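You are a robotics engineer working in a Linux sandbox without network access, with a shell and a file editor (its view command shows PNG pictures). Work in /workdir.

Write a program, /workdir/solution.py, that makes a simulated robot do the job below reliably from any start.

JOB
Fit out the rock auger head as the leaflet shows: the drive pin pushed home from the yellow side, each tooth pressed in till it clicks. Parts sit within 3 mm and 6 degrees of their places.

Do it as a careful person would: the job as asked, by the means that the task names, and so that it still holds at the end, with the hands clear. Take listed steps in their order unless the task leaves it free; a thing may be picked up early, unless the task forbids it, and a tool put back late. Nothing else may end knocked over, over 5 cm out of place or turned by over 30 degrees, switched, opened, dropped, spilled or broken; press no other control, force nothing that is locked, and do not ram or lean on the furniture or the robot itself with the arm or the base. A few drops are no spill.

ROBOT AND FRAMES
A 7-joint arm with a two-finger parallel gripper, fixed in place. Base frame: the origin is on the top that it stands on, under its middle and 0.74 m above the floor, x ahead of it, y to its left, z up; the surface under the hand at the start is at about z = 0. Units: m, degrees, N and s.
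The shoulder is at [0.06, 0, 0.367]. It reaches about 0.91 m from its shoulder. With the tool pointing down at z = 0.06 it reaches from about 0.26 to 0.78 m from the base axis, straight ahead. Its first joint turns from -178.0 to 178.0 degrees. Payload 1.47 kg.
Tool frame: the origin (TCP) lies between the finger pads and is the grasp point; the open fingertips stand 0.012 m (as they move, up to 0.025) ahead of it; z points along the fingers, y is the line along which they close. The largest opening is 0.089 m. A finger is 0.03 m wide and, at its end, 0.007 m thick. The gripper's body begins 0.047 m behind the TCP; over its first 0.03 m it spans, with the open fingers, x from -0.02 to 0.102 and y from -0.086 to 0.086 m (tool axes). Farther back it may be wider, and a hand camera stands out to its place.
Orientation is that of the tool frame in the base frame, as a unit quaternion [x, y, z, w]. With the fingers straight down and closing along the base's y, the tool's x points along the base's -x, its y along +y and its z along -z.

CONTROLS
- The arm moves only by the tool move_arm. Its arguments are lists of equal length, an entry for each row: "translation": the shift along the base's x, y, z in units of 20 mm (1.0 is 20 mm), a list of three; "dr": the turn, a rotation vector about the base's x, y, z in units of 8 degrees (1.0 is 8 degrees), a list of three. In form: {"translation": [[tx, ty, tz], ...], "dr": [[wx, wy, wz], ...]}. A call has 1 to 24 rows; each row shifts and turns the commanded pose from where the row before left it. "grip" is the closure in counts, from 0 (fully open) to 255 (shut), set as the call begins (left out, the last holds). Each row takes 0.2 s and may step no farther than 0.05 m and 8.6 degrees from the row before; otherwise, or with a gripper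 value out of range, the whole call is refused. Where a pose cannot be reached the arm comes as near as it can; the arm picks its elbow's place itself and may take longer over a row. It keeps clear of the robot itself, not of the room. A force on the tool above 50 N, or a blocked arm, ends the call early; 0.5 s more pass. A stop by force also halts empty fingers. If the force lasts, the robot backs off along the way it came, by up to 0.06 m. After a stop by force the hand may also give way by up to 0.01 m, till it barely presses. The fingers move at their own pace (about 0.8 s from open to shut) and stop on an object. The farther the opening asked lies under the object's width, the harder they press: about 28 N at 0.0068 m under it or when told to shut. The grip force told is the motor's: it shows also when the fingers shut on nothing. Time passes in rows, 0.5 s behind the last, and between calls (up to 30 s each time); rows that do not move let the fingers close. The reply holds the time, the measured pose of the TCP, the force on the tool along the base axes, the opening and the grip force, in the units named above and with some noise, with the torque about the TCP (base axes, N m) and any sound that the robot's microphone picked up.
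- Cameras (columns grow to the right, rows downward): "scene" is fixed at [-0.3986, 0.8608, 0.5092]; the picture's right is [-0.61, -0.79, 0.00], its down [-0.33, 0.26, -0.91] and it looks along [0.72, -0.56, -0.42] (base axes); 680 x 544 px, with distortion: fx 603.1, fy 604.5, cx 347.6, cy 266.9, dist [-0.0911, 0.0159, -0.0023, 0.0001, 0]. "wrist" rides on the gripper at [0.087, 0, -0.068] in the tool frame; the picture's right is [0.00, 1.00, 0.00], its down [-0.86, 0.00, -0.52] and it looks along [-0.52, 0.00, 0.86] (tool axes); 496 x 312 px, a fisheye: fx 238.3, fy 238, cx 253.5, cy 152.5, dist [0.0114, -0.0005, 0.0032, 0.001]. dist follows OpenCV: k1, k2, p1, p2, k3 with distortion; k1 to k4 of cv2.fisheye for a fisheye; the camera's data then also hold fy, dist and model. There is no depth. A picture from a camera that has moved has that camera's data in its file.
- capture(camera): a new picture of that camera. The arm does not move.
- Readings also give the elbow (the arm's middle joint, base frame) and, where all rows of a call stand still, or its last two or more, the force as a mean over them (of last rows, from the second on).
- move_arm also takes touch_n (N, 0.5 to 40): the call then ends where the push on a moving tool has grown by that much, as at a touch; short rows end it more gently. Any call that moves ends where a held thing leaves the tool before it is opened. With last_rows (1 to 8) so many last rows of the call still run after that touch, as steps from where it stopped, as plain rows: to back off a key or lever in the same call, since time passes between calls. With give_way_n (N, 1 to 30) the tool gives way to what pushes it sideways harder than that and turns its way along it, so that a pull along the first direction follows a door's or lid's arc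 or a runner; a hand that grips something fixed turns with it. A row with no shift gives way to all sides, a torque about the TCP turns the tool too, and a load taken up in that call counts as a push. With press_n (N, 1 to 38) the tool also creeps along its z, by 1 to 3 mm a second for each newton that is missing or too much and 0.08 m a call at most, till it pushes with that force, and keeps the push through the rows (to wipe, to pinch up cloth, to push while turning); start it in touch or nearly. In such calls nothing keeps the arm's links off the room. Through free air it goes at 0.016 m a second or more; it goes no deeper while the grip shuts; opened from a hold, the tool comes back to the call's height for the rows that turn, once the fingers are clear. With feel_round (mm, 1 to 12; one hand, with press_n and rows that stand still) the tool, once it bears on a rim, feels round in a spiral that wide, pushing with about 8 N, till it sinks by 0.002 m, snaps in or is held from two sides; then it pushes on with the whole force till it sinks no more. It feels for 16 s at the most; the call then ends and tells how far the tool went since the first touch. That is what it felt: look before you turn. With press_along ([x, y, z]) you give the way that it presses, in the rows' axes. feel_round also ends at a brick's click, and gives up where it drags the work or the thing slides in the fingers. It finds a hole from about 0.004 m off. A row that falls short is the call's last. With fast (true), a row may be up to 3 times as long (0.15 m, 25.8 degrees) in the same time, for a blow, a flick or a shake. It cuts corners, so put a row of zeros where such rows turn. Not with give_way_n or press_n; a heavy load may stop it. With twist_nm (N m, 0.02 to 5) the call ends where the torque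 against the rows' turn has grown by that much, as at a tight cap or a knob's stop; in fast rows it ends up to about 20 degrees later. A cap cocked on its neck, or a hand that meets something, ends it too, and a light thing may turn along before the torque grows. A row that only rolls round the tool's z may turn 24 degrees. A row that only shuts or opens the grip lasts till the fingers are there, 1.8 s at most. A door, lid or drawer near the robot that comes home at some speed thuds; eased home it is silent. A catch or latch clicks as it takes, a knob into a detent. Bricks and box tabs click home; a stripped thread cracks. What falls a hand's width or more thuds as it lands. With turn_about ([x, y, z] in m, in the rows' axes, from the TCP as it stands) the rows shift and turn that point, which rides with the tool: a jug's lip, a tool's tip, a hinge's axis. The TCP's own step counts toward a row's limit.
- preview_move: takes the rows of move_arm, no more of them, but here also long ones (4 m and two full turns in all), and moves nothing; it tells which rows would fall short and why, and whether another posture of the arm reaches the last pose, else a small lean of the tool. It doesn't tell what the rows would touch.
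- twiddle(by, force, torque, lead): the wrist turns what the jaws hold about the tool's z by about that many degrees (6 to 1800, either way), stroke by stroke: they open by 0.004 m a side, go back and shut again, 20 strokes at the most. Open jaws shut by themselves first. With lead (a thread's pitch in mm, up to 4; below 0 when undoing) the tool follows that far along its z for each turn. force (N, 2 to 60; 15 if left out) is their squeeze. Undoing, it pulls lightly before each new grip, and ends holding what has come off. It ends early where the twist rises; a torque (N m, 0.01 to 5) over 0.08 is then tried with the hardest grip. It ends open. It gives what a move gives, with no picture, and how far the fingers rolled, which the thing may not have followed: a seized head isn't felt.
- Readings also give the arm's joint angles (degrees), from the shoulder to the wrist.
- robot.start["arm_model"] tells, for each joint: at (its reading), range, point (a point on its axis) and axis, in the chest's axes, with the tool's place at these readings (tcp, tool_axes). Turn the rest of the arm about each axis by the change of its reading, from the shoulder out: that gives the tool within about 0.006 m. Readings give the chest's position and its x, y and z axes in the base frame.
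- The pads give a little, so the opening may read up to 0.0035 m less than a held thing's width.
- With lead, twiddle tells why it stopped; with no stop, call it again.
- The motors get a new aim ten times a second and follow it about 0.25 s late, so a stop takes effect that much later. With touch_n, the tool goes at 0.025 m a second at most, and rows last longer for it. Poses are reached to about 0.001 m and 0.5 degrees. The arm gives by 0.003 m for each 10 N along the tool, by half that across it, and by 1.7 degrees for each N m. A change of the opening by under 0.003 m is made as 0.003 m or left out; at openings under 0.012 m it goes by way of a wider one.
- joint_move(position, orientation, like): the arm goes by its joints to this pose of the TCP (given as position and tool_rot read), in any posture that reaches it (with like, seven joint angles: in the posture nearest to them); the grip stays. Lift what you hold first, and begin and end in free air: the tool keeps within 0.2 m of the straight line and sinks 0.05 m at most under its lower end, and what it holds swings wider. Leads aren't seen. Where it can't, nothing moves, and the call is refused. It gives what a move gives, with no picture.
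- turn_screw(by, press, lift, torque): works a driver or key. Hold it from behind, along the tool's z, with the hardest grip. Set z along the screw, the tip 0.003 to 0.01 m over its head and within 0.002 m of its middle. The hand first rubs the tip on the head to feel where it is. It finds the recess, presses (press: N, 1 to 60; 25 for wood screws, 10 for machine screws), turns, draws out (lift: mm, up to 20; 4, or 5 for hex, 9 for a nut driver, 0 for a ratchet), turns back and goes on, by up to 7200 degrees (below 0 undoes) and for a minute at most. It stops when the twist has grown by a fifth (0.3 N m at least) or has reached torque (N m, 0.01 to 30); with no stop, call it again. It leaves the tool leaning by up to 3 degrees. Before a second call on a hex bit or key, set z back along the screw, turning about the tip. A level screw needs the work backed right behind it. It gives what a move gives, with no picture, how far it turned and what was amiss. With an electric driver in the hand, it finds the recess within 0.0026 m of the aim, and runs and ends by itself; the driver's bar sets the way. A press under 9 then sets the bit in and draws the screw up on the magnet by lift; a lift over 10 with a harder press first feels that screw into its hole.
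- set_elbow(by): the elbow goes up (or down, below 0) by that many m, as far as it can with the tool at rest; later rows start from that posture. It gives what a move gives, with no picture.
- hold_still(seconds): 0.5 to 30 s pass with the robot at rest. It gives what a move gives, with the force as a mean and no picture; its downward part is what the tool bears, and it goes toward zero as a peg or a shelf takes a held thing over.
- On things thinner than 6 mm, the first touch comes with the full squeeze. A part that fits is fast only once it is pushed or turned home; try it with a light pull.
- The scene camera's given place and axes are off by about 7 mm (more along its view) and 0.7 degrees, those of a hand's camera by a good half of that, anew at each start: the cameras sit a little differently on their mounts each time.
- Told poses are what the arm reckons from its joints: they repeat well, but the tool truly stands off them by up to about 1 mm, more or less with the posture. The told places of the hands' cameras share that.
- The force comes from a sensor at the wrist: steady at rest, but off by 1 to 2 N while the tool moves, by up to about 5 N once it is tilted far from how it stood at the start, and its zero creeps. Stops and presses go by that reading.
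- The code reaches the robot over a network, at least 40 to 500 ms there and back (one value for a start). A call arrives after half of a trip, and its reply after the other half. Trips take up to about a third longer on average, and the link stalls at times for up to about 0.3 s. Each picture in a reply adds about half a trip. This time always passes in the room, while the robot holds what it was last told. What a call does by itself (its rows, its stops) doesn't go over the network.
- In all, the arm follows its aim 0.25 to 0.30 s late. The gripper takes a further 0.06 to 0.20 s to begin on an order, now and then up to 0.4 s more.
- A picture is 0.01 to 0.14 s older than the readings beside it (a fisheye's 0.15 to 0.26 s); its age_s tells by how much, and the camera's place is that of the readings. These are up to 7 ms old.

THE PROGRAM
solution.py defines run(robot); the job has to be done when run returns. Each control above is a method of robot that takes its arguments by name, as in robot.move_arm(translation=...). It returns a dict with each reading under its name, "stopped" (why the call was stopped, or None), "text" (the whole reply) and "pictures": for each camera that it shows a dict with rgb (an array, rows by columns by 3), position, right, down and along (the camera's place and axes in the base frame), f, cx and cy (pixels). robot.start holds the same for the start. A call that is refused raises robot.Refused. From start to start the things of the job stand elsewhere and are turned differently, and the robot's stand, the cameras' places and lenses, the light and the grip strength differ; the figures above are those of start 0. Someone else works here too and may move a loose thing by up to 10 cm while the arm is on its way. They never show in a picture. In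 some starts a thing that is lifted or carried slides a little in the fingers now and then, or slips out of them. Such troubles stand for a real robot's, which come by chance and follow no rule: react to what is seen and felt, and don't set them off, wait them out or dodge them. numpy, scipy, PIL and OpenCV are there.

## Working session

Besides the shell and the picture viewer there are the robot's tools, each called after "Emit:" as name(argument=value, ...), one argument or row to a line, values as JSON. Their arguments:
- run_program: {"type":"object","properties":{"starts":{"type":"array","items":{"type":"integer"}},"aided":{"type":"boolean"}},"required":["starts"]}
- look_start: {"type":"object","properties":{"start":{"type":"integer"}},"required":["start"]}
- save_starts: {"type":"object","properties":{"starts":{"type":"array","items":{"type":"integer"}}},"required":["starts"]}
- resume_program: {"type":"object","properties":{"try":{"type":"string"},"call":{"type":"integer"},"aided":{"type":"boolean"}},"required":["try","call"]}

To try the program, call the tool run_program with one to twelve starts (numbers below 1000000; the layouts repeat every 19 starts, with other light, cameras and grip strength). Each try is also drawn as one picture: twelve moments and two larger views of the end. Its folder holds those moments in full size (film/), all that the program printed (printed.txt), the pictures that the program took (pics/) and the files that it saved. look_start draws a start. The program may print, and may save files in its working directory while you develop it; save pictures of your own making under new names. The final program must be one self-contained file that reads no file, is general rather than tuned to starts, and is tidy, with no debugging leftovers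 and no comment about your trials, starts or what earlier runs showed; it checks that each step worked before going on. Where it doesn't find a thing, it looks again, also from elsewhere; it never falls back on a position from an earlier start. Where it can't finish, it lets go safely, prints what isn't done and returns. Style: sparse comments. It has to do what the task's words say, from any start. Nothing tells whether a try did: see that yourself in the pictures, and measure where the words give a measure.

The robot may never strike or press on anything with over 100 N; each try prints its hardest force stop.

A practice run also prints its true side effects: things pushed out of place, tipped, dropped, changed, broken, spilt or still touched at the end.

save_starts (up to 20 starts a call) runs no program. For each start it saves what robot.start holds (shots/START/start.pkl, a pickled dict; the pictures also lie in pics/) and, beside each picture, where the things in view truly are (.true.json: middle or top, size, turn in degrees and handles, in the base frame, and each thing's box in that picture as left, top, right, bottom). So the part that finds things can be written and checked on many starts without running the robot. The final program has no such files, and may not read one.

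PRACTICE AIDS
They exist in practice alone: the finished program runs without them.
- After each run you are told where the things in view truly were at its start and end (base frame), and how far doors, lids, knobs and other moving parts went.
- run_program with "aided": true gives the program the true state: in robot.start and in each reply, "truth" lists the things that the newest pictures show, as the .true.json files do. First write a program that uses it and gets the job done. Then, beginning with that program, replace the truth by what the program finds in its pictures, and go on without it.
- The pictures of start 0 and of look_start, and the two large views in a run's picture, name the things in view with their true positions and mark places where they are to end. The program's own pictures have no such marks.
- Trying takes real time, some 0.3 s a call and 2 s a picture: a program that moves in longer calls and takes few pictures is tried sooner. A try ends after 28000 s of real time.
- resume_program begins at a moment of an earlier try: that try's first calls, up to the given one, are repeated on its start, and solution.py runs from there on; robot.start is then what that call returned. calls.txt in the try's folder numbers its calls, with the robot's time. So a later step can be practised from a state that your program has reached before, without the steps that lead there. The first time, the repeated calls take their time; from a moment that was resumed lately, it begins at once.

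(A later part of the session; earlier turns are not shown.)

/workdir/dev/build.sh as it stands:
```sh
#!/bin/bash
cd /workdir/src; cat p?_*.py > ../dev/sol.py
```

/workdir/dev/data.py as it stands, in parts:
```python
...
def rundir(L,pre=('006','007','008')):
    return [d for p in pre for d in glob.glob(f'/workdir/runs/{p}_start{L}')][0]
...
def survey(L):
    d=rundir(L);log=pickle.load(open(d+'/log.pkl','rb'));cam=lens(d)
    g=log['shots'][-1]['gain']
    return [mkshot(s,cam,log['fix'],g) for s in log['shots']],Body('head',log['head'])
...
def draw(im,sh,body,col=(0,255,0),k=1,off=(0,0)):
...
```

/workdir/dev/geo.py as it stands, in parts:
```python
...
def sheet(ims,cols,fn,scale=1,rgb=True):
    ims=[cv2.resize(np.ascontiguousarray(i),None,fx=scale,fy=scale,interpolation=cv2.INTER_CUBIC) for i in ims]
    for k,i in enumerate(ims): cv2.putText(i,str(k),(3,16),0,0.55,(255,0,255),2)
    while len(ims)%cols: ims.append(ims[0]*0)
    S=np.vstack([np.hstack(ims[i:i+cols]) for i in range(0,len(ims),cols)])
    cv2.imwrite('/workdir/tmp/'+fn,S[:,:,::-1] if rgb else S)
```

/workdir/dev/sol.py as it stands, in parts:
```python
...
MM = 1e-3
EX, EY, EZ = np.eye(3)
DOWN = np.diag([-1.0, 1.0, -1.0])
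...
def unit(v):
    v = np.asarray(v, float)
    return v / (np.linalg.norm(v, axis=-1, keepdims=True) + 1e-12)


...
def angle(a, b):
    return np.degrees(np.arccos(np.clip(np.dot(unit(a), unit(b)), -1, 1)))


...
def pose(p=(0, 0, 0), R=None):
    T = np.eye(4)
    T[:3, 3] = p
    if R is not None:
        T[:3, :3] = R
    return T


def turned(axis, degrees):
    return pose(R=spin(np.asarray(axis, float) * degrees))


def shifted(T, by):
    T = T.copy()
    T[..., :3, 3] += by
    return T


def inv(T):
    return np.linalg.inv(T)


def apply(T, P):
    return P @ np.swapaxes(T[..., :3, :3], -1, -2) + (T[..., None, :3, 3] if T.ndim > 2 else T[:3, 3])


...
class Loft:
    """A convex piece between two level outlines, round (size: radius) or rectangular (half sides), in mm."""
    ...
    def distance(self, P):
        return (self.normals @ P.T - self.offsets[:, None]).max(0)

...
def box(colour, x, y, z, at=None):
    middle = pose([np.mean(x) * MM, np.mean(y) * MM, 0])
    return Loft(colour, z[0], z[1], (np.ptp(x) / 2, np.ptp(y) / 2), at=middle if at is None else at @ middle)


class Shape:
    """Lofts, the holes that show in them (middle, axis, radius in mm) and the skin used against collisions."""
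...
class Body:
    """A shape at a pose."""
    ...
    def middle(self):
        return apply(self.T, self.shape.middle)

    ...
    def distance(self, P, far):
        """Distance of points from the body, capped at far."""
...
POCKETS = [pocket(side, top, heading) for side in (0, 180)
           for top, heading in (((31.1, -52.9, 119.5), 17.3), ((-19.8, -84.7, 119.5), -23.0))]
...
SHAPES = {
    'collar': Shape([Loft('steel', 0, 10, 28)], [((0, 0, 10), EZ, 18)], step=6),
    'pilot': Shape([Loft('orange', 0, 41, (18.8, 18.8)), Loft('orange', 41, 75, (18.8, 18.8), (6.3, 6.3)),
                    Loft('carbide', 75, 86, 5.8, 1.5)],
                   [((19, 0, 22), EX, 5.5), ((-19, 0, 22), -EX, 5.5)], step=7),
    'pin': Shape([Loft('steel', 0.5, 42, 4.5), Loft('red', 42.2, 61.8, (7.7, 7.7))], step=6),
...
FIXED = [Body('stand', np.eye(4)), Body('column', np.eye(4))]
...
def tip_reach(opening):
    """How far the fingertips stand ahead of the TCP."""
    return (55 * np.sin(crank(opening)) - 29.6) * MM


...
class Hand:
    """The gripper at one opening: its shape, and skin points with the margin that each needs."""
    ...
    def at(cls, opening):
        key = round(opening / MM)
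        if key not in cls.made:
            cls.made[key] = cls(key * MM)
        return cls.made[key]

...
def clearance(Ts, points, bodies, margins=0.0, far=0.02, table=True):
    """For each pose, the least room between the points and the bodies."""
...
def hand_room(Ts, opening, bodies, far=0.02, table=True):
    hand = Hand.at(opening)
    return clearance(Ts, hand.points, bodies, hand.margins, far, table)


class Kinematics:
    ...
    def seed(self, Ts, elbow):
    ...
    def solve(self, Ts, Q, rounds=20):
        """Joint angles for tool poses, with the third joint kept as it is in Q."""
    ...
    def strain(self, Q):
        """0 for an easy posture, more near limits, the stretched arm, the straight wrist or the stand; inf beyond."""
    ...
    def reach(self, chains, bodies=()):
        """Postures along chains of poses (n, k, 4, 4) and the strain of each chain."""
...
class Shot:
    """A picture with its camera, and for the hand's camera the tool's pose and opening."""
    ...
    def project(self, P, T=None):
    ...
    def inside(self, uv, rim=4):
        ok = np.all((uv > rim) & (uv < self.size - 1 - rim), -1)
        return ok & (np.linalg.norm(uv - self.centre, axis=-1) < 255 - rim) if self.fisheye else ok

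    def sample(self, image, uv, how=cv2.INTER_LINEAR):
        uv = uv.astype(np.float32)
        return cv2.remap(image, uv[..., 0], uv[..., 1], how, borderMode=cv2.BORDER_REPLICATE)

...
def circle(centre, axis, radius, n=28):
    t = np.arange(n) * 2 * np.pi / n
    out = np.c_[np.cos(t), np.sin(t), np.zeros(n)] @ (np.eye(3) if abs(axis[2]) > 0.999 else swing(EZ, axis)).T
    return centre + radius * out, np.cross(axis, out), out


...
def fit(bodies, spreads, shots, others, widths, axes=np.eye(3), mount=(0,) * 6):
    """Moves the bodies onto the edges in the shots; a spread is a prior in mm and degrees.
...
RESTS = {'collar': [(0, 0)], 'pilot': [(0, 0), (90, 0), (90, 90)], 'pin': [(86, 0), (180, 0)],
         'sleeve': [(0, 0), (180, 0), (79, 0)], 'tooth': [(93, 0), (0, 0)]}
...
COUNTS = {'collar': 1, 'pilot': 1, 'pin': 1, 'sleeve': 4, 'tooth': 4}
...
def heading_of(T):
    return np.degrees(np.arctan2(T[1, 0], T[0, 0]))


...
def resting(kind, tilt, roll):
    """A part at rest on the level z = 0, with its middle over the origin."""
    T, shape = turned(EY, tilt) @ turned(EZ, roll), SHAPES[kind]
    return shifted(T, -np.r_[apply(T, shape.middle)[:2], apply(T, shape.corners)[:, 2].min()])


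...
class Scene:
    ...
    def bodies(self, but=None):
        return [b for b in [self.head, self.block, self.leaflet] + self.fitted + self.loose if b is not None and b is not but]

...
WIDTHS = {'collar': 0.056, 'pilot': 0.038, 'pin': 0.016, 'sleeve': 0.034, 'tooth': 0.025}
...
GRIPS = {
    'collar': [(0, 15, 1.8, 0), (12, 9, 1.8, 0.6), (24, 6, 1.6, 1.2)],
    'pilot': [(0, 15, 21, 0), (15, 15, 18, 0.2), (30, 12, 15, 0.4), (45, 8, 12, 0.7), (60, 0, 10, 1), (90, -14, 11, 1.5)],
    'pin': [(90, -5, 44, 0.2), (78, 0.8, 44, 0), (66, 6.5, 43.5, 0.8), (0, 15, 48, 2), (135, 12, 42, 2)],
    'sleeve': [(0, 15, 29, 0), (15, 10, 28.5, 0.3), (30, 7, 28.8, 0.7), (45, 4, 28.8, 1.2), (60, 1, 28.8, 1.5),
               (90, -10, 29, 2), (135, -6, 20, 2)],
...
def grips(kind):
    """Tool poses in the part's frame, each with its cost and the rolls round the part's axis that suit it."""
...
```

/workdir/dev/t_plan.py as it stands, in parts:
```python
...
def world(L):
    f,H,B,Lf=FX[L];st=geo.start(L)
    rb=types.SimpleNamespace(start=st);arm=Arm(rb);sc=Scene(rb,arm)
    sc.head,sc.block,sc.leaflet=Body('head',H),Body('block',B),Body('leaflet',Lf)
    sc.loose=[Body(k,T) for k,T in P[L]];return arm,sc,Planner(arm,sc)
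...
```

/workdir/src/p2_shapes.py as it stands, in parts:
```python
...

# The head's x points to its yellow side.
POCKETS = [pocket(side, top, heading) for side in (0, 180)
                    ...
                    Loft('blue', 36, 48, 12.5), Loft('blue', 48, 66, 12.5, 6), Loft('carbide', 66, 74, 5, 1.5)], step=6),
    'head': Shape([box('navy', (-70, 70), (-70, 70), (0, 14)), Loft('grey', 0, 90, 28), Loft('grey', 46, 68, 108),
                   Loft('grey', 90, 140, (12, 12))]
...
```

```bash
cd /workdir/dev; cat > topv.py <<'E'
from t_plan import *
COL=dict(steel=(200,200,210),orange=(240,110,30),carbide=(150,150,150),red=(230,30,30),brass=(210,170,40),dark=(50,50,50),blue=(50,140,220),navy=(20,30,90),grey=(110,110,120),white=(240,240,240),tab=(180,180,180),foot=(200,200,190),black=(20,20,20))
def topview(bodies,c,half=0.15,n=360,view=None,extra=()):
    im=np.full((n,n,3),(175,145,100),np.uint8);R=np.eye(3) if view is None else view
    L=[(apply(b.T,p.corners),p.colour) for b in bodies for p in b.shape.lofts]
    def uv(X):
        X=(X-c)@R;return (np.c_[X[:,0],-X[:,1]]/half*n/2+n/2)
    for X,col in sorted(L,key=lambda l:((l[0]-c)@R)[:,2].mean()):
        h=cv2.convexHull((uv(X)*16).astype(np.int32));ov=im.copy()
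        cv2.fillConvexPoly(ov,h,COL.get(col,(255,0,255)),cv2.LINE_AA,4);im=cv2.addWeighted(im,.35,ov,.65,0);cv2.polylines(im,[h],True,(0,0,0),1,cv2.LINE_AA,4)
    for X in extra:
        for q in uv(X): cv2.circle(im,tuple(q.round().astype(int)),1,(0,255,0),-1)
    return im
CASES=[(2,(0.542,0.286)),(4,(0.223,0.125)),(8,(0.397,0.014)),(10,(0.244,-0.094)),(13,(0.279,0.759)),(13,(0.449,0.497)),(13,(0.361,0.632)),(17,(0.818,0.278))]
if __name__=='__main__':
    ims=[]
    for L,c in CASES:
        arm,sc,pl=world(L);ims.append(topview(sc.bodies()+FIXED,np.r_[c,0]))
    geo.sheet(ims,4,'a.png')
E
python topv.py
```

```text
(no output)
```

View /workdir/tmp/a.png

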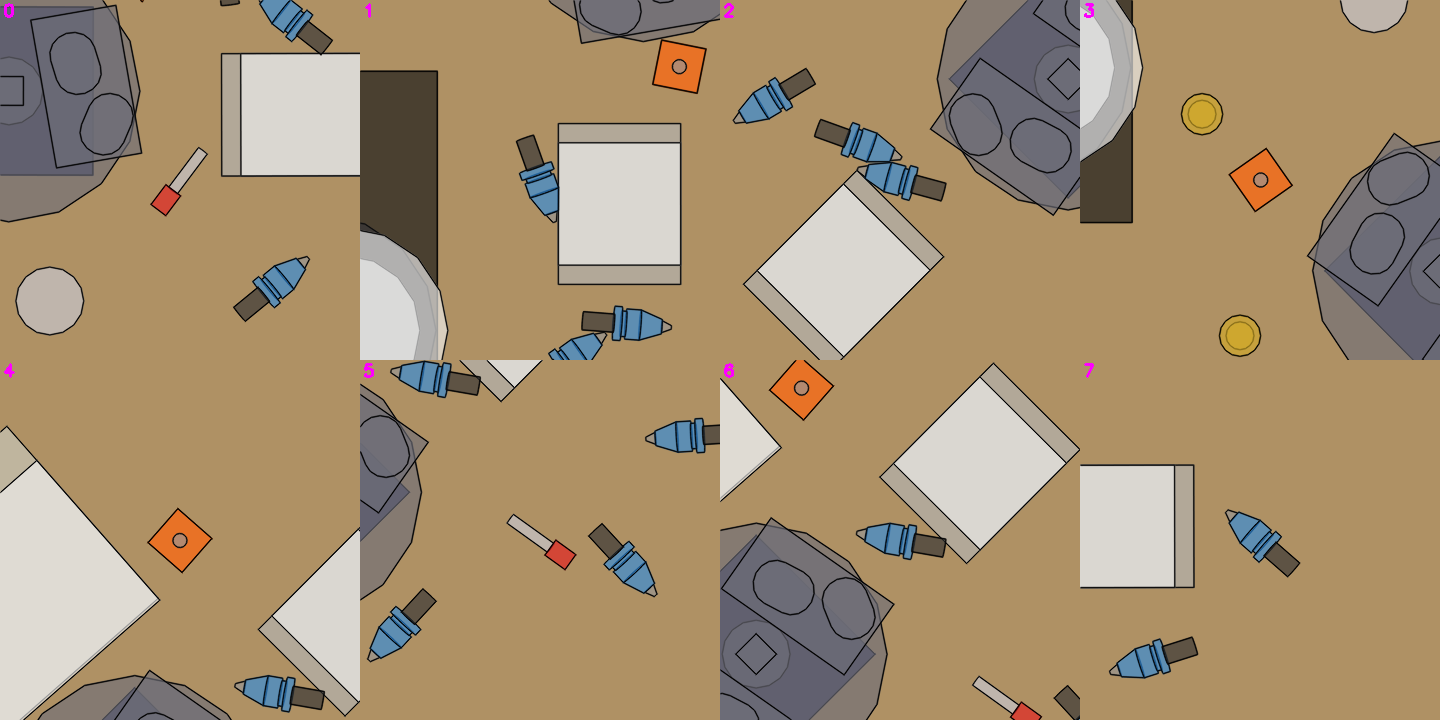

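```bash
cd /workdir/dev; cat > t_why.py <<'E'
from topv import *
for L,c in (CASES[3],CASES[4],CASES[7]):
    arm,sc,pl=world(L);p=min(sc.loose,key=lambda b:np.linalg.norm(b.middle[:2]-c));kind=p.kind
    for o in list(sc.loose):
        if list(COUNTS).index(o.kind)<list(COUNTS).index(kind): sc.loose.remove(o)
    B=sc.bodies(p);print('L',L,kind,heading_of(p.T),p.axis)
    names=[('%d%s'%(g[0],'ts'[f]))+(str(r) if kind=='pilot' else '') for g in GRIPS[kind] for f in range(1+(g[0]>0)) for r in range(1+(kind=='pilot'))]
    for n,(rolls,_) in zip(names,grips(kind)):
        Ts=p.T@rolls;ok=(Ts[:,2,2]<0.1)&(apply(Ts,Hand.at(WIDTHS[kind]).corners)[...,2].min(1)>0.0012)
        for i in np.flatnonzero(ok):
            T=Ts[i:i+1];Q,sol=arm.kin.solve(T,arm.kin.seed(T,0),30)
            rooms={b.kind:hand_room(T,WIDTHS[kind]+.008,[b],table=False)[0]*1e3 for b in B+FIXED}
            bad={k:round(v) for k,v in rooms.items() if v<3}
            if sol[0] and min(rooms.values())>-12: print(' ',n,i,'ik',sol[0],Q[0].round(),'strain %.1f'%arm.kin.strain(Q)[0],'reach %.1f'%arm.kin.reach(T[:,None],B)[1][0],bad,'prev')
E
python t_why.py
```

```text
L 10 pilot 125.04501191194767 [0. 0. 1.]
  0t0 0 ik True [-27.  12.   0. 178.  -0. -10.  28.] strain inf reach 2.4 {'head': 3} prev
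  0t0 1 ik True [ -27.   12.    0.  178.   -0.  -10. -152.] strain inf reach 2.5 {} prev
  0t1 0 ik True [-27.  12.   0. 178.  -0. -10. -62.] strain inf reach 2.4 {} prev
  0t1 1 ik True [-27.  12.   0. 178.  -0. -10. 118.] strain inf reach 2.4 {} prev
  15t0 0 ik True [ -29.   12.    0.  165. -149.   13.  175.] strain inf reach inf {} prev
  15t0 1 ik True [ -28.   12.    0.  166.   24.   17. -177.] strain inf reach 0.6 {'head': 1} prev
  15t1 0 ik True [ -25.   12.    0.  166.  113.   14. -173.] strain inf reach 1.4 {} prev
  15t1 1 ik True [-26.  12.   0. 167. -56.  16. 174.] strain inf reach 1.5 {'head': -1} prev
  15s0 0 ik True [ -29.   12.    0.  165. -149.   13.   -5.] strain 0.6 reach 0.6 {} prev
  15s0 1 ik True [-28.  12.   0. 166.  24.  17.   3.] strain 0.3 reach 0.3 {'head': -7} prev
  15s1 0 ik True [-25.  12.   0. 166. 113.  14.   7.] strain 0.4 reach 0.4 {} prev
  15s1 1 ik True [-26.  12.   0. 167. -56.  16.  -6.] strain 0.3 reach 0.3 {'head': -1} prev
  30t0 0 ik True [ -12.   12.    0.  174. -142.   34.  187.] strain inf reach inf {'column': -5} prev
  30t1 0 ik True [ -46.   13.    0.  168.  101.   30. -183.] strain inf reach inf {'stand': 2} prev
  30s0 0 ik True [ -12.   12.    0.  174. -143.   34.    7.] strain 1.4 reach 1.0 {'stand': -1, 'column': -5} prev
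  30s1 0 ik True [-46.  13.   0. 168. 101.  30.  -3.] strain 0.4 reach 0.4 {'stand': 2} prev
L 13 pilot 48.77839512675032 [0. 0. 1.]
  30t0 1 ik True [ 76.  74.   0.  57. -32.  26.  53.] strain 0.0 reach 0.0 {'leaflet': -6} prev
  30s0 1 ik True [  76.   74.    0.   57.  -32.   26. -127.] strain 0.0 reach 0.0 {'head': -4, 'leaflet': -6} prev
  45t0 1 ik True [ 75.  72.   0.  63. -80.  18.  98.] strain 0.2 reach inf {'head': -6, 'leaflet': -6} prev
  45s0 1 ik True [ 75.  72.   0.  63. -80.  18. -82.] strain 0.2 reach inf {'head': -6, 'leaflet': -6} prev
L 17 tooth -41.15126293089319 [-0.75  0.66 -0.05]
```

```bash
cd /workdir/src; cat > p7_plan.py <<'E'
# ---------------------------------------------------------------- choosing grips

DEPTHS = {'collar': 0.05, 'pilot': 0.04, 'pin': 0.042, 'sleeve': 0.028, 'tooth': 0.026}
SEATS = {'collar': [pose(0.09 * EZ)], 'pilot': [pose(0.1 * EZ)], 'pin': [pose([-0.023, 0, 0.122]) @ turned(EY, 90)],
         'sleeve': [T @ pose(-0.028 * EZ) for T in POCKETS], 'tooth': [T @ pose(-0.017 * EZ) for T in POCKETS]}
# Where a part can be pinched: height on its axis and width (mm). The first is the one for fitting it.
HANDLES = {'collar': [(5, 56)], 'pilot': [(30, 38)], 'pin': [(52, 16), (33, 9), (20, 9)], 'sleeve': [(32.5, 34), (14, 23)],
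           'tooth': [(42, 25), (29, 28), (17, 15), (7, 15)]}
# For fitting: the hand's lean from the part's axis, the fingertips' leading corner (across and along, mm), and a cost.
LEANS = {'collar': [(0, 15, 1.8, 0), (12, 9, 1.8, 0.6), (24, 6, 1.6, 1.2)],
         'pilot': [(0, 15, 21, 0), (15, 15, 18, 0.2), (23, 13, 20, 0.3), (30, 12, 15, 0.4), (45, 8, 12, 0.7), (60, 0, 10, 1)],
         'pin': [(90, -5, 44, 0.2), (78, 0.8, 44, 0)],
         'sleeve': [(0, 15, 29, 0), (15, 10, 28.5, 0.3), (30, 7, 28.8, 0.7), (45, 4, 28.8, 1.2), (60, 1, 28.8, 1.5)],
         'tooth': [(0, 15, 33.5, 0), (35, 13.5, 28.5, 0.3), (45, 10.5, 29, 0), (60, 4.5, 33, 0.2), (75, -2.5, 33.5, 0.6)]}
HOVER = 0.014


class Grip:
    """A tool pose in the part's frame, in all the rolls round the part's axis that come to the same."""

    def __init__(self, kind, G, width, cost=0.0):
        step = {'pilot': 180, 'pin': 90 if width > 0.012 else 10}.get(kind, 10)
        self.rolls = np.array([turned(EZ, roll) for roll in range(0, 360, step)]) @ G
        self.width, self.cost = width, cost


def variants(kind, G, width, cost):
    return [Grip(kind, turned(EZ, roll) @ G @ turned(EZ, flip), width, cost)
            for roll in (0, 90)[:1 + (kind == 'pilot')] for flip in (0, 180)[:1 + (G[2, 2] > -0.999)]]


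def fitting_grips(kind):
    width = HANDLES[kind][0][1] * MM
    return [grip for lean, across, along, cost in LEANS[kind] for grip in variants(
        kind, pose([across * MM, 0, along * MM]) @ turned(EY, lean) @ pose([-0.015, 0, tip_reach(width)], DOWN), width, cost)]


def carrying_grips(kind):
    grips, part = [], Body(kind, np.eye(4))
    for (z, width), lean, side, depth in itertools.product(HANDLES[kind], range(0, 181, 15), (0, -9, 9), (3.5, 8, 13)):
        G = pose(z * MM * EZ) @ turned(EY, lean) @ pose([side * MM, 0, tip_reach(width * MM) - depth * MM], DOWN)
        if hand_room(G[None], width * MM, [part], table=False)[0] > -0.0004:
            grips += variants(kind, G, width * MM, abs(side) / 25 + 0.6 * (depth < 5) + abs(z - part.middle[2] / MM) / 35)
    return grips


def along(T, way, step=0.008):
    """Poses from T through the shifts of a way."""
    stops = np.vstack([np.zeros(3), way])
    shifts = np.vstack([np.linspace(a, b, int(np.linalg.norm(b - a) / step) + 2)[1:] for a, b in zip(stops, stops[1:])])
    return shifted(np.tile(T, (len(shifts), 1, 1)), shifts)


class Stop:
    """One end of a carry: the part there, the grip G and tool pose T, the opening, and the ways out when empty and loaded."""

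    def __init__(self, part, G, width, cost):
        self.part, self.G, self.T, self.width, self.cost = part, G, part.T @ G, width, cost
        self.opening, self.ways, self.postures = None, {}, {}

    def path(self, name):
        return [shifted(self.T, shift) for shift in self.ways[name]]


class Planner:
    def __init__(self, arm, scene):
        self.kin, self.scene = arm.kin, scene
        self.failed = []

    def candidates(self, part, grips, bodies):
        """The grips on a part that the arm reaches and that seem free, the easiest first."""
        G = np.concatenate([grip.rolls for grip in grips])
        widths, cost = np.array([(grip.width, grip.cost) for grip in grips for _ in grip.rolls]).T
        Ts = part.T @ G
        ok = Ts[:, 2, 2] < -0.15
        for T in self.failed:
            ok &= np.abs(Ts - T).max((1, 2)) > 0.1 + 0 * (np.linalg.norm(Ts[:, :3, 3] - T[:3, 3], axis=1))
        for width in set(widths):
            i = np.flatnonzero(ok & (widths == width))
            if len(i):
                ok[i] = apply(Ts[i], Hand.at(width).corners)[..., 2].min(1) > 0.0012
            i = i[ok[i]]
            if len(i):
                ok[i] = clearance(Ts[i], Hand.at(width + 0.007).corners, bodies, far=0.002) > 0
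        cost[~ok] = np.inf
        if ok.any():
            cost[ok] += self.kin.reach(Ts[ok, None], bodies)[1] + (np.arccos(-Ts[ok, 2, 2].clip(-1, 1)) / 1.1) ** 2
        return [Stop(part, G[i], widths[i], cost[i]) for i in np.argsort(cost) if np.isfinite(cost[i])]

    def take_way(self, stop, name, way, bodies):
        """Notes the way in the stop if the arm can follow it."""
        Q, strain = self.kin.reach(np.array([[stop.T, shifted(stop.T, way[-1] / 2), shifted(stop.T, way[-1])]]), bodies)
        if np.isfinite(strain[0]):
            stop.ways[name], stop.postures[name] = way, Q[0, -1]
        return np.isfinite(strain[0])

    def on_table(self, stop, bodies):
        """Finds the opening and the ways in and out for a grip on a resting part; returns what they cost."""
        T, part = stop.T, stop.part
        gaps = [(gap, hand_room(T[None], stop.width + gap, bodies, 0.012, False)[0]) for gap in (0.018, 0.012, 0.008)
                if hand_room(T[None], stop.width + gap, [part])[0] > 0.001]
        gap, room = max(gaps, key=lambda g: min(g[0] / 2, g[1] - 0.001), default=(0, 0))
        if room < 0.0015:
            return np.inf
        stop.opening, back = stop.width + gap, -T[:3, 2]
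        asides = [unit((T[:3, 3] - p) * [1, 1, 0]) for p in (self.scene.head.T[:3, 3], 0.05 * EX)]
        ways = [[0.08 * unit(back + EZ)], [0.08 * back], [0.08 * EZ], [0.03 * back, 0.03 * back + 0.06 * EZ]]
        ways += [[0.005 * EZ, 0.008 * EZ + d * v, 0.08 * EZ + d * v] for v in asides for d in (0.02, 0.04)]
        ways += [[0.08 * unit(back + 0.5 * v)] for v in asides] + [[0.06 * back - 0.02 * asides[1]], [0.05 * back]]
        load = apply(inv(stop.G), part.shape.points)
        leeway = max(0, 0.005 - clearance(T[None], load, bodies, far=0.012, table=False)[0])
        best = {'empty': 0, 'loaded': 0}
        for way in ways:
            Ts = along(T, way)
            free = hand_room(Ts, stop.opening, bodies, 0.012, False).min()
            if free < min(best.values()) + 0.0012:
                continue
            rooms = {'empty': free * (hand_room(Ts, stop.opening, [part], table=False).min() > 0.001),
                     'loaded': min(free, clearance(Ts, load, bodies, far=0.012, table=False).min() + leeway)}
            for name, value in rooms.items():
                if value > best[name] + 0.0012 and self.take_way(stop, name, way, bodies):
                    best[name] = value
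            if min(best.values()) > max(min(room, 0.006) - 0.0012, 0):
                break
        least = min(room, gap / 2, 0.007, *best.values())
        return 2 * (1 - least / 0.007) ** 2 if least > 0 else np.inf

    def in_seat(self, stop, bodies):
        """The same for a part in its seat."""
        T, axis = stop.T, stop.part.axis
        stop.opening, way = stop.width + 0.009, [(DEPTHS[stop.part.kind] + HOVER) * axis]
        if min(hand_room(T[None], w, bodies)[0] for w in (stop.width, stop.opening)) < 0.0003:
            return np.inf
        room = hand_room(along(shifted(T, 0.005 * axis), way), stop.opening, bodies, 0.012).min()
        if room > 0.002 and self.take_way(stop, 'loaded', way, bodies):
            for way in ([0.06 * unit(axis - T[:3, 2])], [-0.06 * T[:3, 2]], [0.06 * axis], [0.01 * axis, 0.01 * axis + 0.05 * EZ]):
                if hand_room(along(T, way), stop.opening, bodies + [stop.part]).min() > 0.002:
                    if self.take_way(stop, 'empty', way, bodies):
                        return 2 * (1 - min(room, 0.006) / 0.006) ** 2
        return np.inf

    def best_stop(self, part, grips, seated=False, limit=np.inf, skip=None):
        bodies, best = self.scene.bodies(skip or part) + FIXED, None
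        for stop in self.candidates(part, grips, bodies)[:150]:
            if stop.cost >= limit:
                break
            stop.cost += (self.in_seat if seated else self.on_table)(stop, bodies)
            if stop.cost < limit:
                best, limit = stop, stop.cost - 0.05
        return best

    def direct(self, parts, seats, limit, skip=None):
        """The cheapest pair of stops that takes one of the parts to one of the seats with a single grip."""
        best = None
        for grip in sorted(fitting_grips(parts[0].kind), key=lambda g: g.cost):
            picks = [self.best_stop(part, [grip], False, limit, skip) for part in parts]
            pick = min(filter(None, picks), key=lambda s: s.cost, default=None)
            puts = [self.best_stop(seat, [grip], True, limit - pick.cost + grip.cost) for seat in seats] if pick else []
            put = min(filter(None, puts), key=lambda s: s.cost, default=None)
            if put:
                best, limit = (pick, put), pick.cost + put.cost - grip.cost - 0.05
        return best

    def places(self, part):
        """Free places on the table, the best first."""
        X = self.scene.ground
        room = np.min([b.distance(X + z * EZ, 0.12) for b in self.scene.bodies(part) + FIXED for z in (0.01, 0.08)], 0)
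        cost = 12 * (0.12 - room) + 4 * np.abs(np.linalg.norm(X - 0.06 * EX, axis=1) - 0.5)
        chosen = []
        for i in np.argsort(cost):
            if room[i] > 0.05 and len(chosen) < 4 and all(np.linalg.norm(X[i] - p) > 0.08 for p in chosen):
                chosen.append(X[i])
        return chosen

    def set_down(self, part, grip, seats):
        """A stop that leaves a held part on the table so that it is easier to fit."""
        fallback = None
        for place in self.places(part):
            puts, outward = [], np.degrees(np.arctan2(place[1], place[0] - 0.06))
            for k, (tilt, roll) in enumerate(RESTS[part.kind]):
                for heading in (180, 135, -135, 90, -90) if tilt % 180 or part.kind == 'pilot' else (0,):
                    T = pose(place) @ turned(EZ, outward + heading) @ resting(part.kind, tilt, roll)
                    put = self.best_stop(Body(part.kind, T), [grip], skip=part) if tilt != 180 and (tilt or part.kind != 'tooth') else None
                    puts += [(put.cost + k, len(puts), put)] if put else []
            for _, _, put in sorted(puts):
                if not seats or self.direct([put.part], seats, 1.8, part):
                    return put
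                fallback = fallback or put
        return fallback
E
sed -i 's/ok &= np.abs(Ts - T).max((1, 2)) > 0.1 + 0 \* (np.linalg.norm(Ts\[:, :3, 3\] - T\[:3, 3\], axis=1))/ok \&= (np.abs(Ts - T) * [1, 1, 1, 8]).max((1, 2)) > 0.2/' p7_plan.py
cd ../dev; ./build.sh; cat > t_plan2.py <<'E'
from t_plan import *
def nm(s): return '%d%s w%d c%.1f'%(round(angle(-s.G[:3,2],EZ)),'ts'[int(s.G[2,0]<-1e-6)],s.width*1e3,s.cost)
for L in [int(a) for a in sys.argv[1:]] or range(19):
    arm,sc,pl=world(L);t=time.time();out=[]
    pts=np.array([b.middle[:2] for b in sc.loose+[sc.head,sc.block]],np.float32);hull=cv2.convexHull(pts)
    sc.ground=np.array([(x,y,0) for x in np.arange(-.2,.9,.02) for y in np.arange(-.9,.9,.02) if cv2.pointPolygonTest(hull,(x,y),False)>0])
    for kind in COUNTS:
        seats=[Body(kind,sc.head.T@S) for S in SEATS[kind]];n=0
        while seats and n<10:
            n+=1;parts=[p for p in sc.loose if p.kind==kind]
            d=pl.direct(parts,seats,2.0)
            if d:
                sc.loose.remove(d[0].part);seats.remove(d[1].part);sc.fitted.append(d[1].part)
                if d[0].cost>1.2: out.append(kind[:3]+' '+nm(d[0]))
                continue
            cg=carrying_grips(kind)
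            picks=[s for s in [pl.best_stop(p,cg) for p in parts] if s]
            if not picks: out.append('**NONE %s %s'%(kind,[p.middle[:2] for p in parts]));break
            s=min(picks,key=lambda s:s.cost);put=pl.set_down(s.part,Grip(kind,s.G,s.width),seats)
            out.append('MOVE %s (%.2f,%.2f) %s -> %s'%(kind[:3],*s.part.middle[:2],nm(s),put and '(%.2f,%.2f) c%.1f'%(*put.part.middle[:2],put.cost)))
            if not put: break
            s.part.T=put.part.T
    print(L,'%.0fs'%(time.time()-t),' | '.join(out),flush=True)
E
export OMP_NUM_THREADS=1 OPENBLAS_NUM_THREADS=1; (python t_plan2.py 0 1 2 3 4 5 6 7 8 9 > /tmp/a.txt &  python t_plan2.py 10 11 12 13 14 15 16 17 18 > /tmp/b.txt; wait); cat /tmp/a.txt /tmp/b.txt
```

```text
0 10s MOVE too (0.20,0.19) 90s w28 c0.7 -> (0.16,0.50) c0.0 | MOVE too (0.38,0.24) 120s w25 c1.6 -> (0.16,0.50) c0.2
1 10s MOVE too (0.21,-0.12) 105s w28 c0.6 -> (0.52,-0.20) c0.0 | MOVE too (0.55,-0.37) 105s w15 c1.3 -> (0.60,-0.24) c0.0
2 11s **NONE pin [array([0.54, 0.29])] | sle 15s w34 c1.2 | MOVE too (0.58,0.47) 90s w28 c0.2 -> (0.18,0.42) c0.0
3 9s pin 90s w16 c1.8
4 10s MOVE too (0.22,0.13) 90s w15 c1.9 -> (0.16,0.56) c0.0
5 9s MOVE too (0.56,0.30) 90s w28 c0.2 -> (0.30,0.44) c0.0 | MOVE too (0.30,0.11) 90s w28 c0.5 -> (0.30,0.44) c0.0
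6 14s MOVE pin (0.25,0.04) 90s w9 c1.3 -> (0.58,0.30) c0.0 | MOVE too (0.63,0.12) 90t w28 c0.2 -> (0.46,0.30) c0.0 | MOVE too (0.23,-0.27) 105s w28 c0.3 -> (0.46,0.30) c0.0 | MOVE too (0.37,-0.08) 75s w28 c1.2 -> (0.46,0.30) c0.1
7 8s too 60t w25 c1.3 | MOVE too (0.26,-0.35) 90s w28 c1.1 -> (0.54,-0.12) c0.0
8 13s MOVE too (0.29,0.08) 90t w28 c0.6 -> (0.48,0.28) c0.0 | MOVE too (0.36,0.05) 90t w28 c1.0 -> (0.48,0.28) c0.0 | MOVE too (0.40,0.01) 60t w28 c1.5 -> (0.48,0.28) c0.3
9 11s MOVE too (0.22,0.36) 105t w28 c0.6 -> (0.18,0.50) c0.0 | MOVE too (0.22,0.02) 105s w28 c0.7 -> (0.18,0.50) c0.0 | MOVE too (0.40,0.21) 90t w25 c1.5 -> (0.18,0.50) c0.0
10 21s MOVE pil (0.24,-0.09) 30s w38 c1.4 -> (0.40,-0.38) c0.2 | MOVE too (0.56,-0.18) 105t w28 c0.6 -> (0.32,-0.38) c0.1 | MOVE too (0.47,-0.30) 120s w25 c0.7 -> (0.32,-0.38) c0.2 | MOVE too (0.73,-0.41) 90t w28 c0.9 -> (0.32,-0.38) c0.0
11 8s MOVE too (0.65,-0.37) 90s w28 c0.2 -> (0.40,-0.36) c0.0
12 11s MOVE too (0.37,0.03) 135s w15 c3.4 -> (0.54,0.10) c0.4
13 12s **NONE pilot [array([0.28, 0.76])] | MOVE pin (0.45,0.50) 90t w9 c0.9 -> (0.42,0.32) c0.0 | MOVE sle (0.21,0.42) 30t w34 c1.0 -> (0.42,0.32) c0.2 | MOVE too (0.33,0.42) 90s w28 c1.0 -> (0.40,0.36) c0.0 | MOVE too (0.36,0.63) 120s w28 c2.1 -> (0.40,0.36) c0.2
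14 11s MOVE too (0.36,0.31) 90t w25 c1.3 -> (0.08,0.50) c0.0
15 7s 
16 13s too 45s w25 c1.7 | too 35s w25 c1.5 | MOVE too (0.30,0.09) 90s w28 c0.5 -> (0.34,0.36) c0.0
17 13s MOVE too (0.52,0.15) 90s w28 c0.3 -> (0.16,0.40) c0.0 | MOVE too (0.59,0.38) 75t w28 c0.4 -> (0.16,0.40) c0.1 | MOVE too (0.82,0.28) 75t w28 c2.3 -> (0.16,0.40) c0.1
18 9s MOVE sle (0.37,0.64) 0t w34 c2.5 -> (0.08,0.66) c0.0 | MOVE too (0.12,0.51) 90t w28 c0.3 -> (0.06,0.50) c0.0
```

```bash
cd /workdir/dev; cat > t_why.py <<'E'
from topv import *
L,c=CASES[4]
arm,sc,pl=world(L);p=min(sc.loose,key=lambda b:np.linalg.norm(b.middle[:2]-c));B=sc.bodies(p);res=[]
for yaw0,dy,lean,z,flip,el in itertools.product((0,90,180,270),(-20,-10,0,10,20),range(10,75,5),(20,28,34),(0,180),(-10,0,10)):
    G=turned(EZ,yaw0+dy)@pose(z*MM*EZ)@turned(EY,lean)@turned(EX,el)@pose([0,0,tip_reach(.038)-.004],DOWN)@turned(EZ,flip)
    res.append(((yaw0,dy,lean,z,flip,el),p.T@G))
Ts=np.array([r[1] for r in res]);Q,c=arm.kin.reach(Ts[:,None],B)
i=np.flatnonzero(np.isfinite(c));room=hand_room(Ts[i],.048,B,table=False)
for dy,el in itertools.product((-20,-10,0,10,20),(-10,0,10)):
    j=[k for k in range(len(i)) if res[i[k]][0][1]==dy and res[i[k]][0][5]==el]
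    for k in sorted(j,key=lambda k:-room[k])[:2]: print(res[i[k]][0],'%.1f'%(room[k]*1e3),'%.2f'%c[i[k]],Q[i[k],0].round())
sh,h=survey(13);from t_dbg import crop
ims=[draw(cv2.resize(u8(s),None,fx=1.5,fy=1.5,interpolation=cv2.INTER_CUBIC),s,Body('head',h.T,Shape(SHAPES['head'].lofts[2:6])),k=1.5) for s in sh[3:5]]
s=geo.load('004')
geo.sheet(ims,2,'a.png')
E
python t_why.py
```

```text
(180, -20, 15, 34, 0, -10) -3.4 0.51 [75. 82.  0. 36. -5. 45. 48.]
(180, -20, 15, 20, 0, -10) -4.7 0.91 [75. 85.  0. 32. -5. 45. 48.]
(270, -20, 30, 34, 0, 0) 5.5 0.27 [ 69.  81.   0.  40.  33.  44. -71.]
(270, -20, 30, 34, 180, 0) 5.5 0.27 [ 69.  81.   0.  40.  33.  44. 109.]
(270, -20, 35, 34, 0, 10) 1.6 0.06 [ 72.  72.   0.  61.  50.  23. -86.]
(270, -20, 30, 34, 0, 10) -0.7 0.03 [ 72.  72.   0.  59.  35.  24. -73.]
(180, -10, 20, 34, 0, -10) -3.7 0.00 [75. 75.  0. 51. -6. 32. 38.]
(180, -10, 20, 34, 180, -10) -3.7 0.00 [  75.   75.    0.   51.   -6.   32. -142.]
(270, -10, 40, 34, 0, 0) 7.4 1.24 [ 56.  90.  35.  31.   5.  48. -80.]
(270, -10, 45, 34, 0, 0) 7.4 0.71 [ 53.  89.  35.  36.  13.  45. -86.]
(270, -10, 35, 34, 0, 10) 4.7 0.00 [ 70.  74.   0.  54.  48.  32. -93.]
(270, -10, 35, 34, 180, 10) 4.7 0.00 [70. 74.  0. 54. 48. 32. 87.]
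(180, 0, 15, 28, 0, -10) -3.3 0.58 [73. 83.  0. 35.  4. 44. 20.]
(180, 0, 15, 28, 180, -10) -3.3 1.04 [  63.   87.   35.   33.  -39.   48. -147.]
(180, 0, 20, 28, 0, 0) -4.4 0.60 [ 76.  83.   0.  35. -13.  45.  35.]
(180, 0, 20, 28, 180, 0) -4.4 0.61 [  76.   83.    0.   35.  -13.   45. -145.]
(270, 0, 40, 34, 0, 10) 6.0 0.08 [  66.   80.    0.   44.   52.   44. -104.]
(270, 0, 35, 34, 0, 10) 5.9 0.11 [ 67.  80.   0.  43.  44.  43. -98.]
(180, 10, 25, 34, 0, -10) -3.5 0.07 [74. 72.  0. 60.  9. 22.  5.]
(180, 10, 30, 34, 0, -10) -3.5 0.25 [ 52.  78.  35.  61. -61.  23.  43.]
(180, 10, 20, 34, 0, 0) -5.0 0.12 [75. 79.  0. 43. -9. 40. 22.]
(180, 10, 20, 34, 180, 0) -5.0 0.48 [  63.   83.   35.   40.  -52.   47. -145.]
(180, 10, 25, 34, 0, 10) -5.9 0.10 [ 78.  79.   0.  43. -28.  40.  40.]
(180, 10, 25, 34, 180, 10) -5.9 0.10 [  78.   79.    0.   43.  -28.   40. -140.]
(180, 20, 20, 28, 0, -10) -1.9 0.05 [72. 78.  0. 45. 15. 37. -9.]
(180, 20, 25, 28, 0, -10) -2.8 0.01 [ 73.  74.   0.  56.  19.  26. -14.]
(180, 20, 35, 34, 0, 0) -4.7 0.24 [ 52.  77.  35.  63. -79.  24.  51.]
(180, 20, 30, 34, 0, 0) -5.4 0.32 [ 74.  71.   0.  64. -10.  15.  14.]
(180, 20, 40, 28, 0, 10) -4.1 0.20 [  55.   77.   35.   63. -100.   32.   73.]
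(180, 20, 35, 28, 0, 10) -4.9 0.22 [ 74.  72.   0.  62. -49.  18.  52.]
```

View /workdir/tmp/a.png

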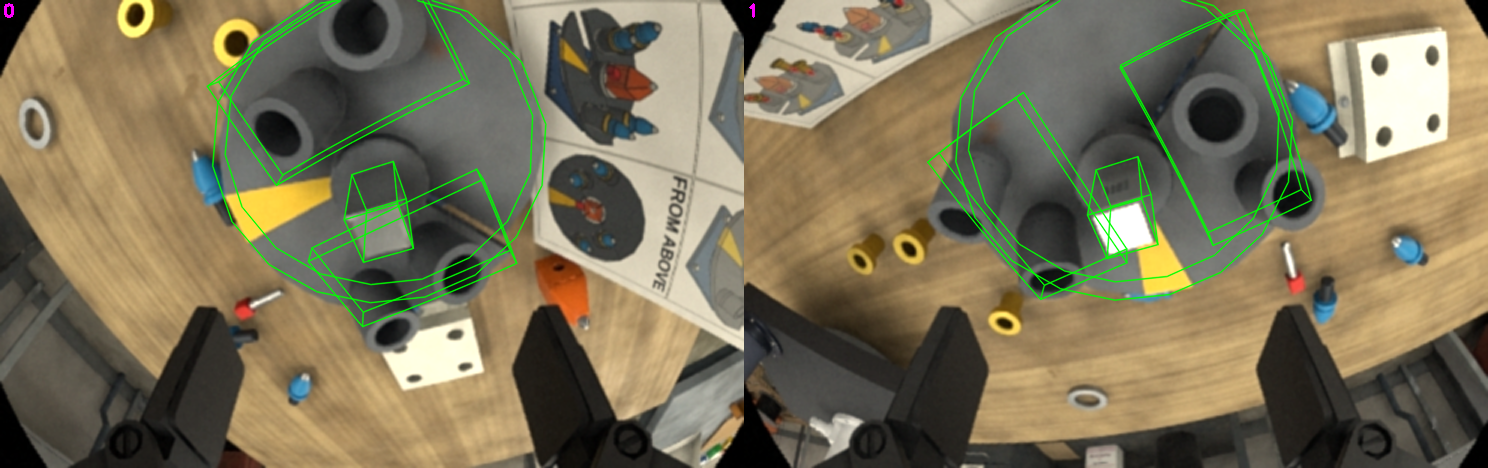

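```bash
cd /workdir/src; python - <<'E'
p='p2_shapes.py';s=open(p).read()
a=s.index("    'head': Shape(");b=s.index("    'block'")
s=s[:a]+'''    'head': Shape([box('navy', (-70, 70), (-70, 70), (0, 14)), Loft('grey', 0, 90, 28), Loft('grey', 90, 140, (12, 12))]
                  + [Loft('grey', -72, 0, 18.9, at=T) for T in POCKETS]
                  + [flight(side, bearing) for side in (0, 180) for bearing in range(-90, 61, 30)]),
'''+s[b:]
s=s.replace('''# The head's x points''','''def flight(side, bearing):
    at = turned(EZ, side + bearing) @ pose((62.5 + 0.205 * bearing) * MM * EZ) @ turned(EY, 90)
    return Loft('grey', 26, 106.5, (7.5, 7.5), (7.5, 29), at)


# The head's x points''')
open(p,'w').write(s)
E
cd ../dev; ./build.sh; cat > t_why.py <<'E'
from topv import *
log=pickle.load(open(rundir(0)+'/log.pkl','rb'));FX=pickle.load(open('fx.pkl','rb'));h=Body('head',FX[0][1],Shape(SHAPES['head'].lofts))
pics=geo.load('003');ims=[];S=[]
for p in pics+geo.load('004'):
    s=Shot(p);s.T=s.told@FX[0][0];S.append((s,p))
S=[x for x in S if x[0].inside(x[0].project(h.T[:3,3]+.06*EZ),40)]
S.sort(key=lambda x:(x[0].T[2,3]-.06)/np.linalg.norm(x[0].T[:3,3]-h.T[:3,3]))
for s,p in S[:3]+S[-1:]:
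    uv=s.project(h.T[:3,3]+.06*EZ).round().astype(int);off=np.clip(uv-[140,90],0,[496-280,312-180])
    im=cv2.resize(np.clip(p['rgb'][off[1]:off[1]+180,off[0]:off[0]+280]*1.4,0,255).astype(np.uint8),None,fx=2.6,fy=2.6,interpolation=cv2.INTER_CUBIC)
    ims.append(draw(im,s,h,k=2.6,off=off))
geo.sheet(ims,2,'a.png')
E
python t_why.py
```

```text
(no output)
```

View /workdir/tmp/a.png

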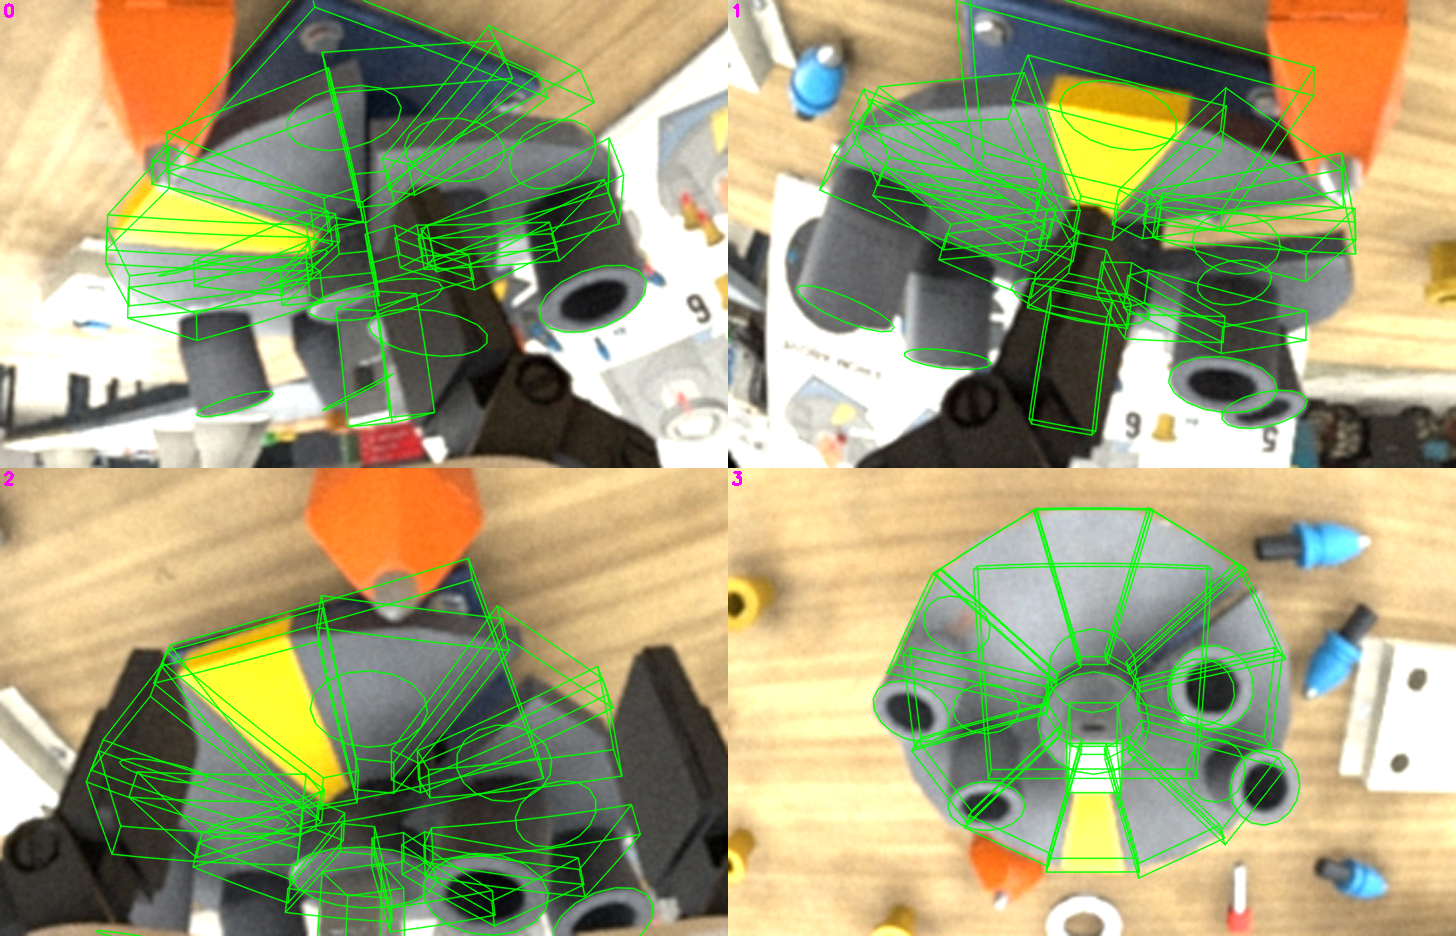

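```bash
cd /workdir/dev; cat > t_why.py <<'E'
from topv import *
FX=pickle.load(open('fx.pkl','rb'));H=FX[0][1];ims=[];S=[]
for p in geo.load('003')+geo.load('004'):
    s=Shot(p);s.T=s.told@FX[0][0];S.append((s,p))
b=np.arange(-180,180,0.25);z=np.arange(110,30,-0.4)
X=apply(H,np.stack(np.broadcast_arrays(.108*np.cos(np.radians(b))[None],.108*np.sin(np.radians(b))[None],z[:,None]*MM),-1))
N=unit((X-H[:3,3])*[1,1,0]);outs=[np.zeros(X.shape,np.uint8) for _ in range(3)]
for seg in range(0,1440,120):
    sl=slice(seg,seg+120)
    sc=[(np.mean(np.sum(unit(s.T[:3,3]-X[:,sl])*N[:,sl],-1)/np.linalg.norm(s.T[:3,3]-X[:,sl],axis=-1)*s.inside(s.project(X[:,sl]))),k) for k,(s,p) in enumerate(S)]
    for o,(v,k) in zip(outs,sorted(sc)[::-1]):
        s,p=S[k];o[:,sl]=np.clip(s.sample(p['rgb'],s.project(X[:,sl]),cv2.INTER_CUBIC)*1.6,0,255)
for o in outs:
    for zz in range(40,110,10): o[int((110-zz)/.4),::6]=(0,255,0);cv2.putText(o,str(zz),(30,int((110-zz)/.4)),0,.4,(0,255,0))
    for bb in range(-180,180,30): cv2.putText(o,str(bb),(int((bb+180)*4),195),0,.45,(255,0,0))
geo.sheet(outs,1,'a.png')
E
python t_why.py
```

```text
(no output)
```

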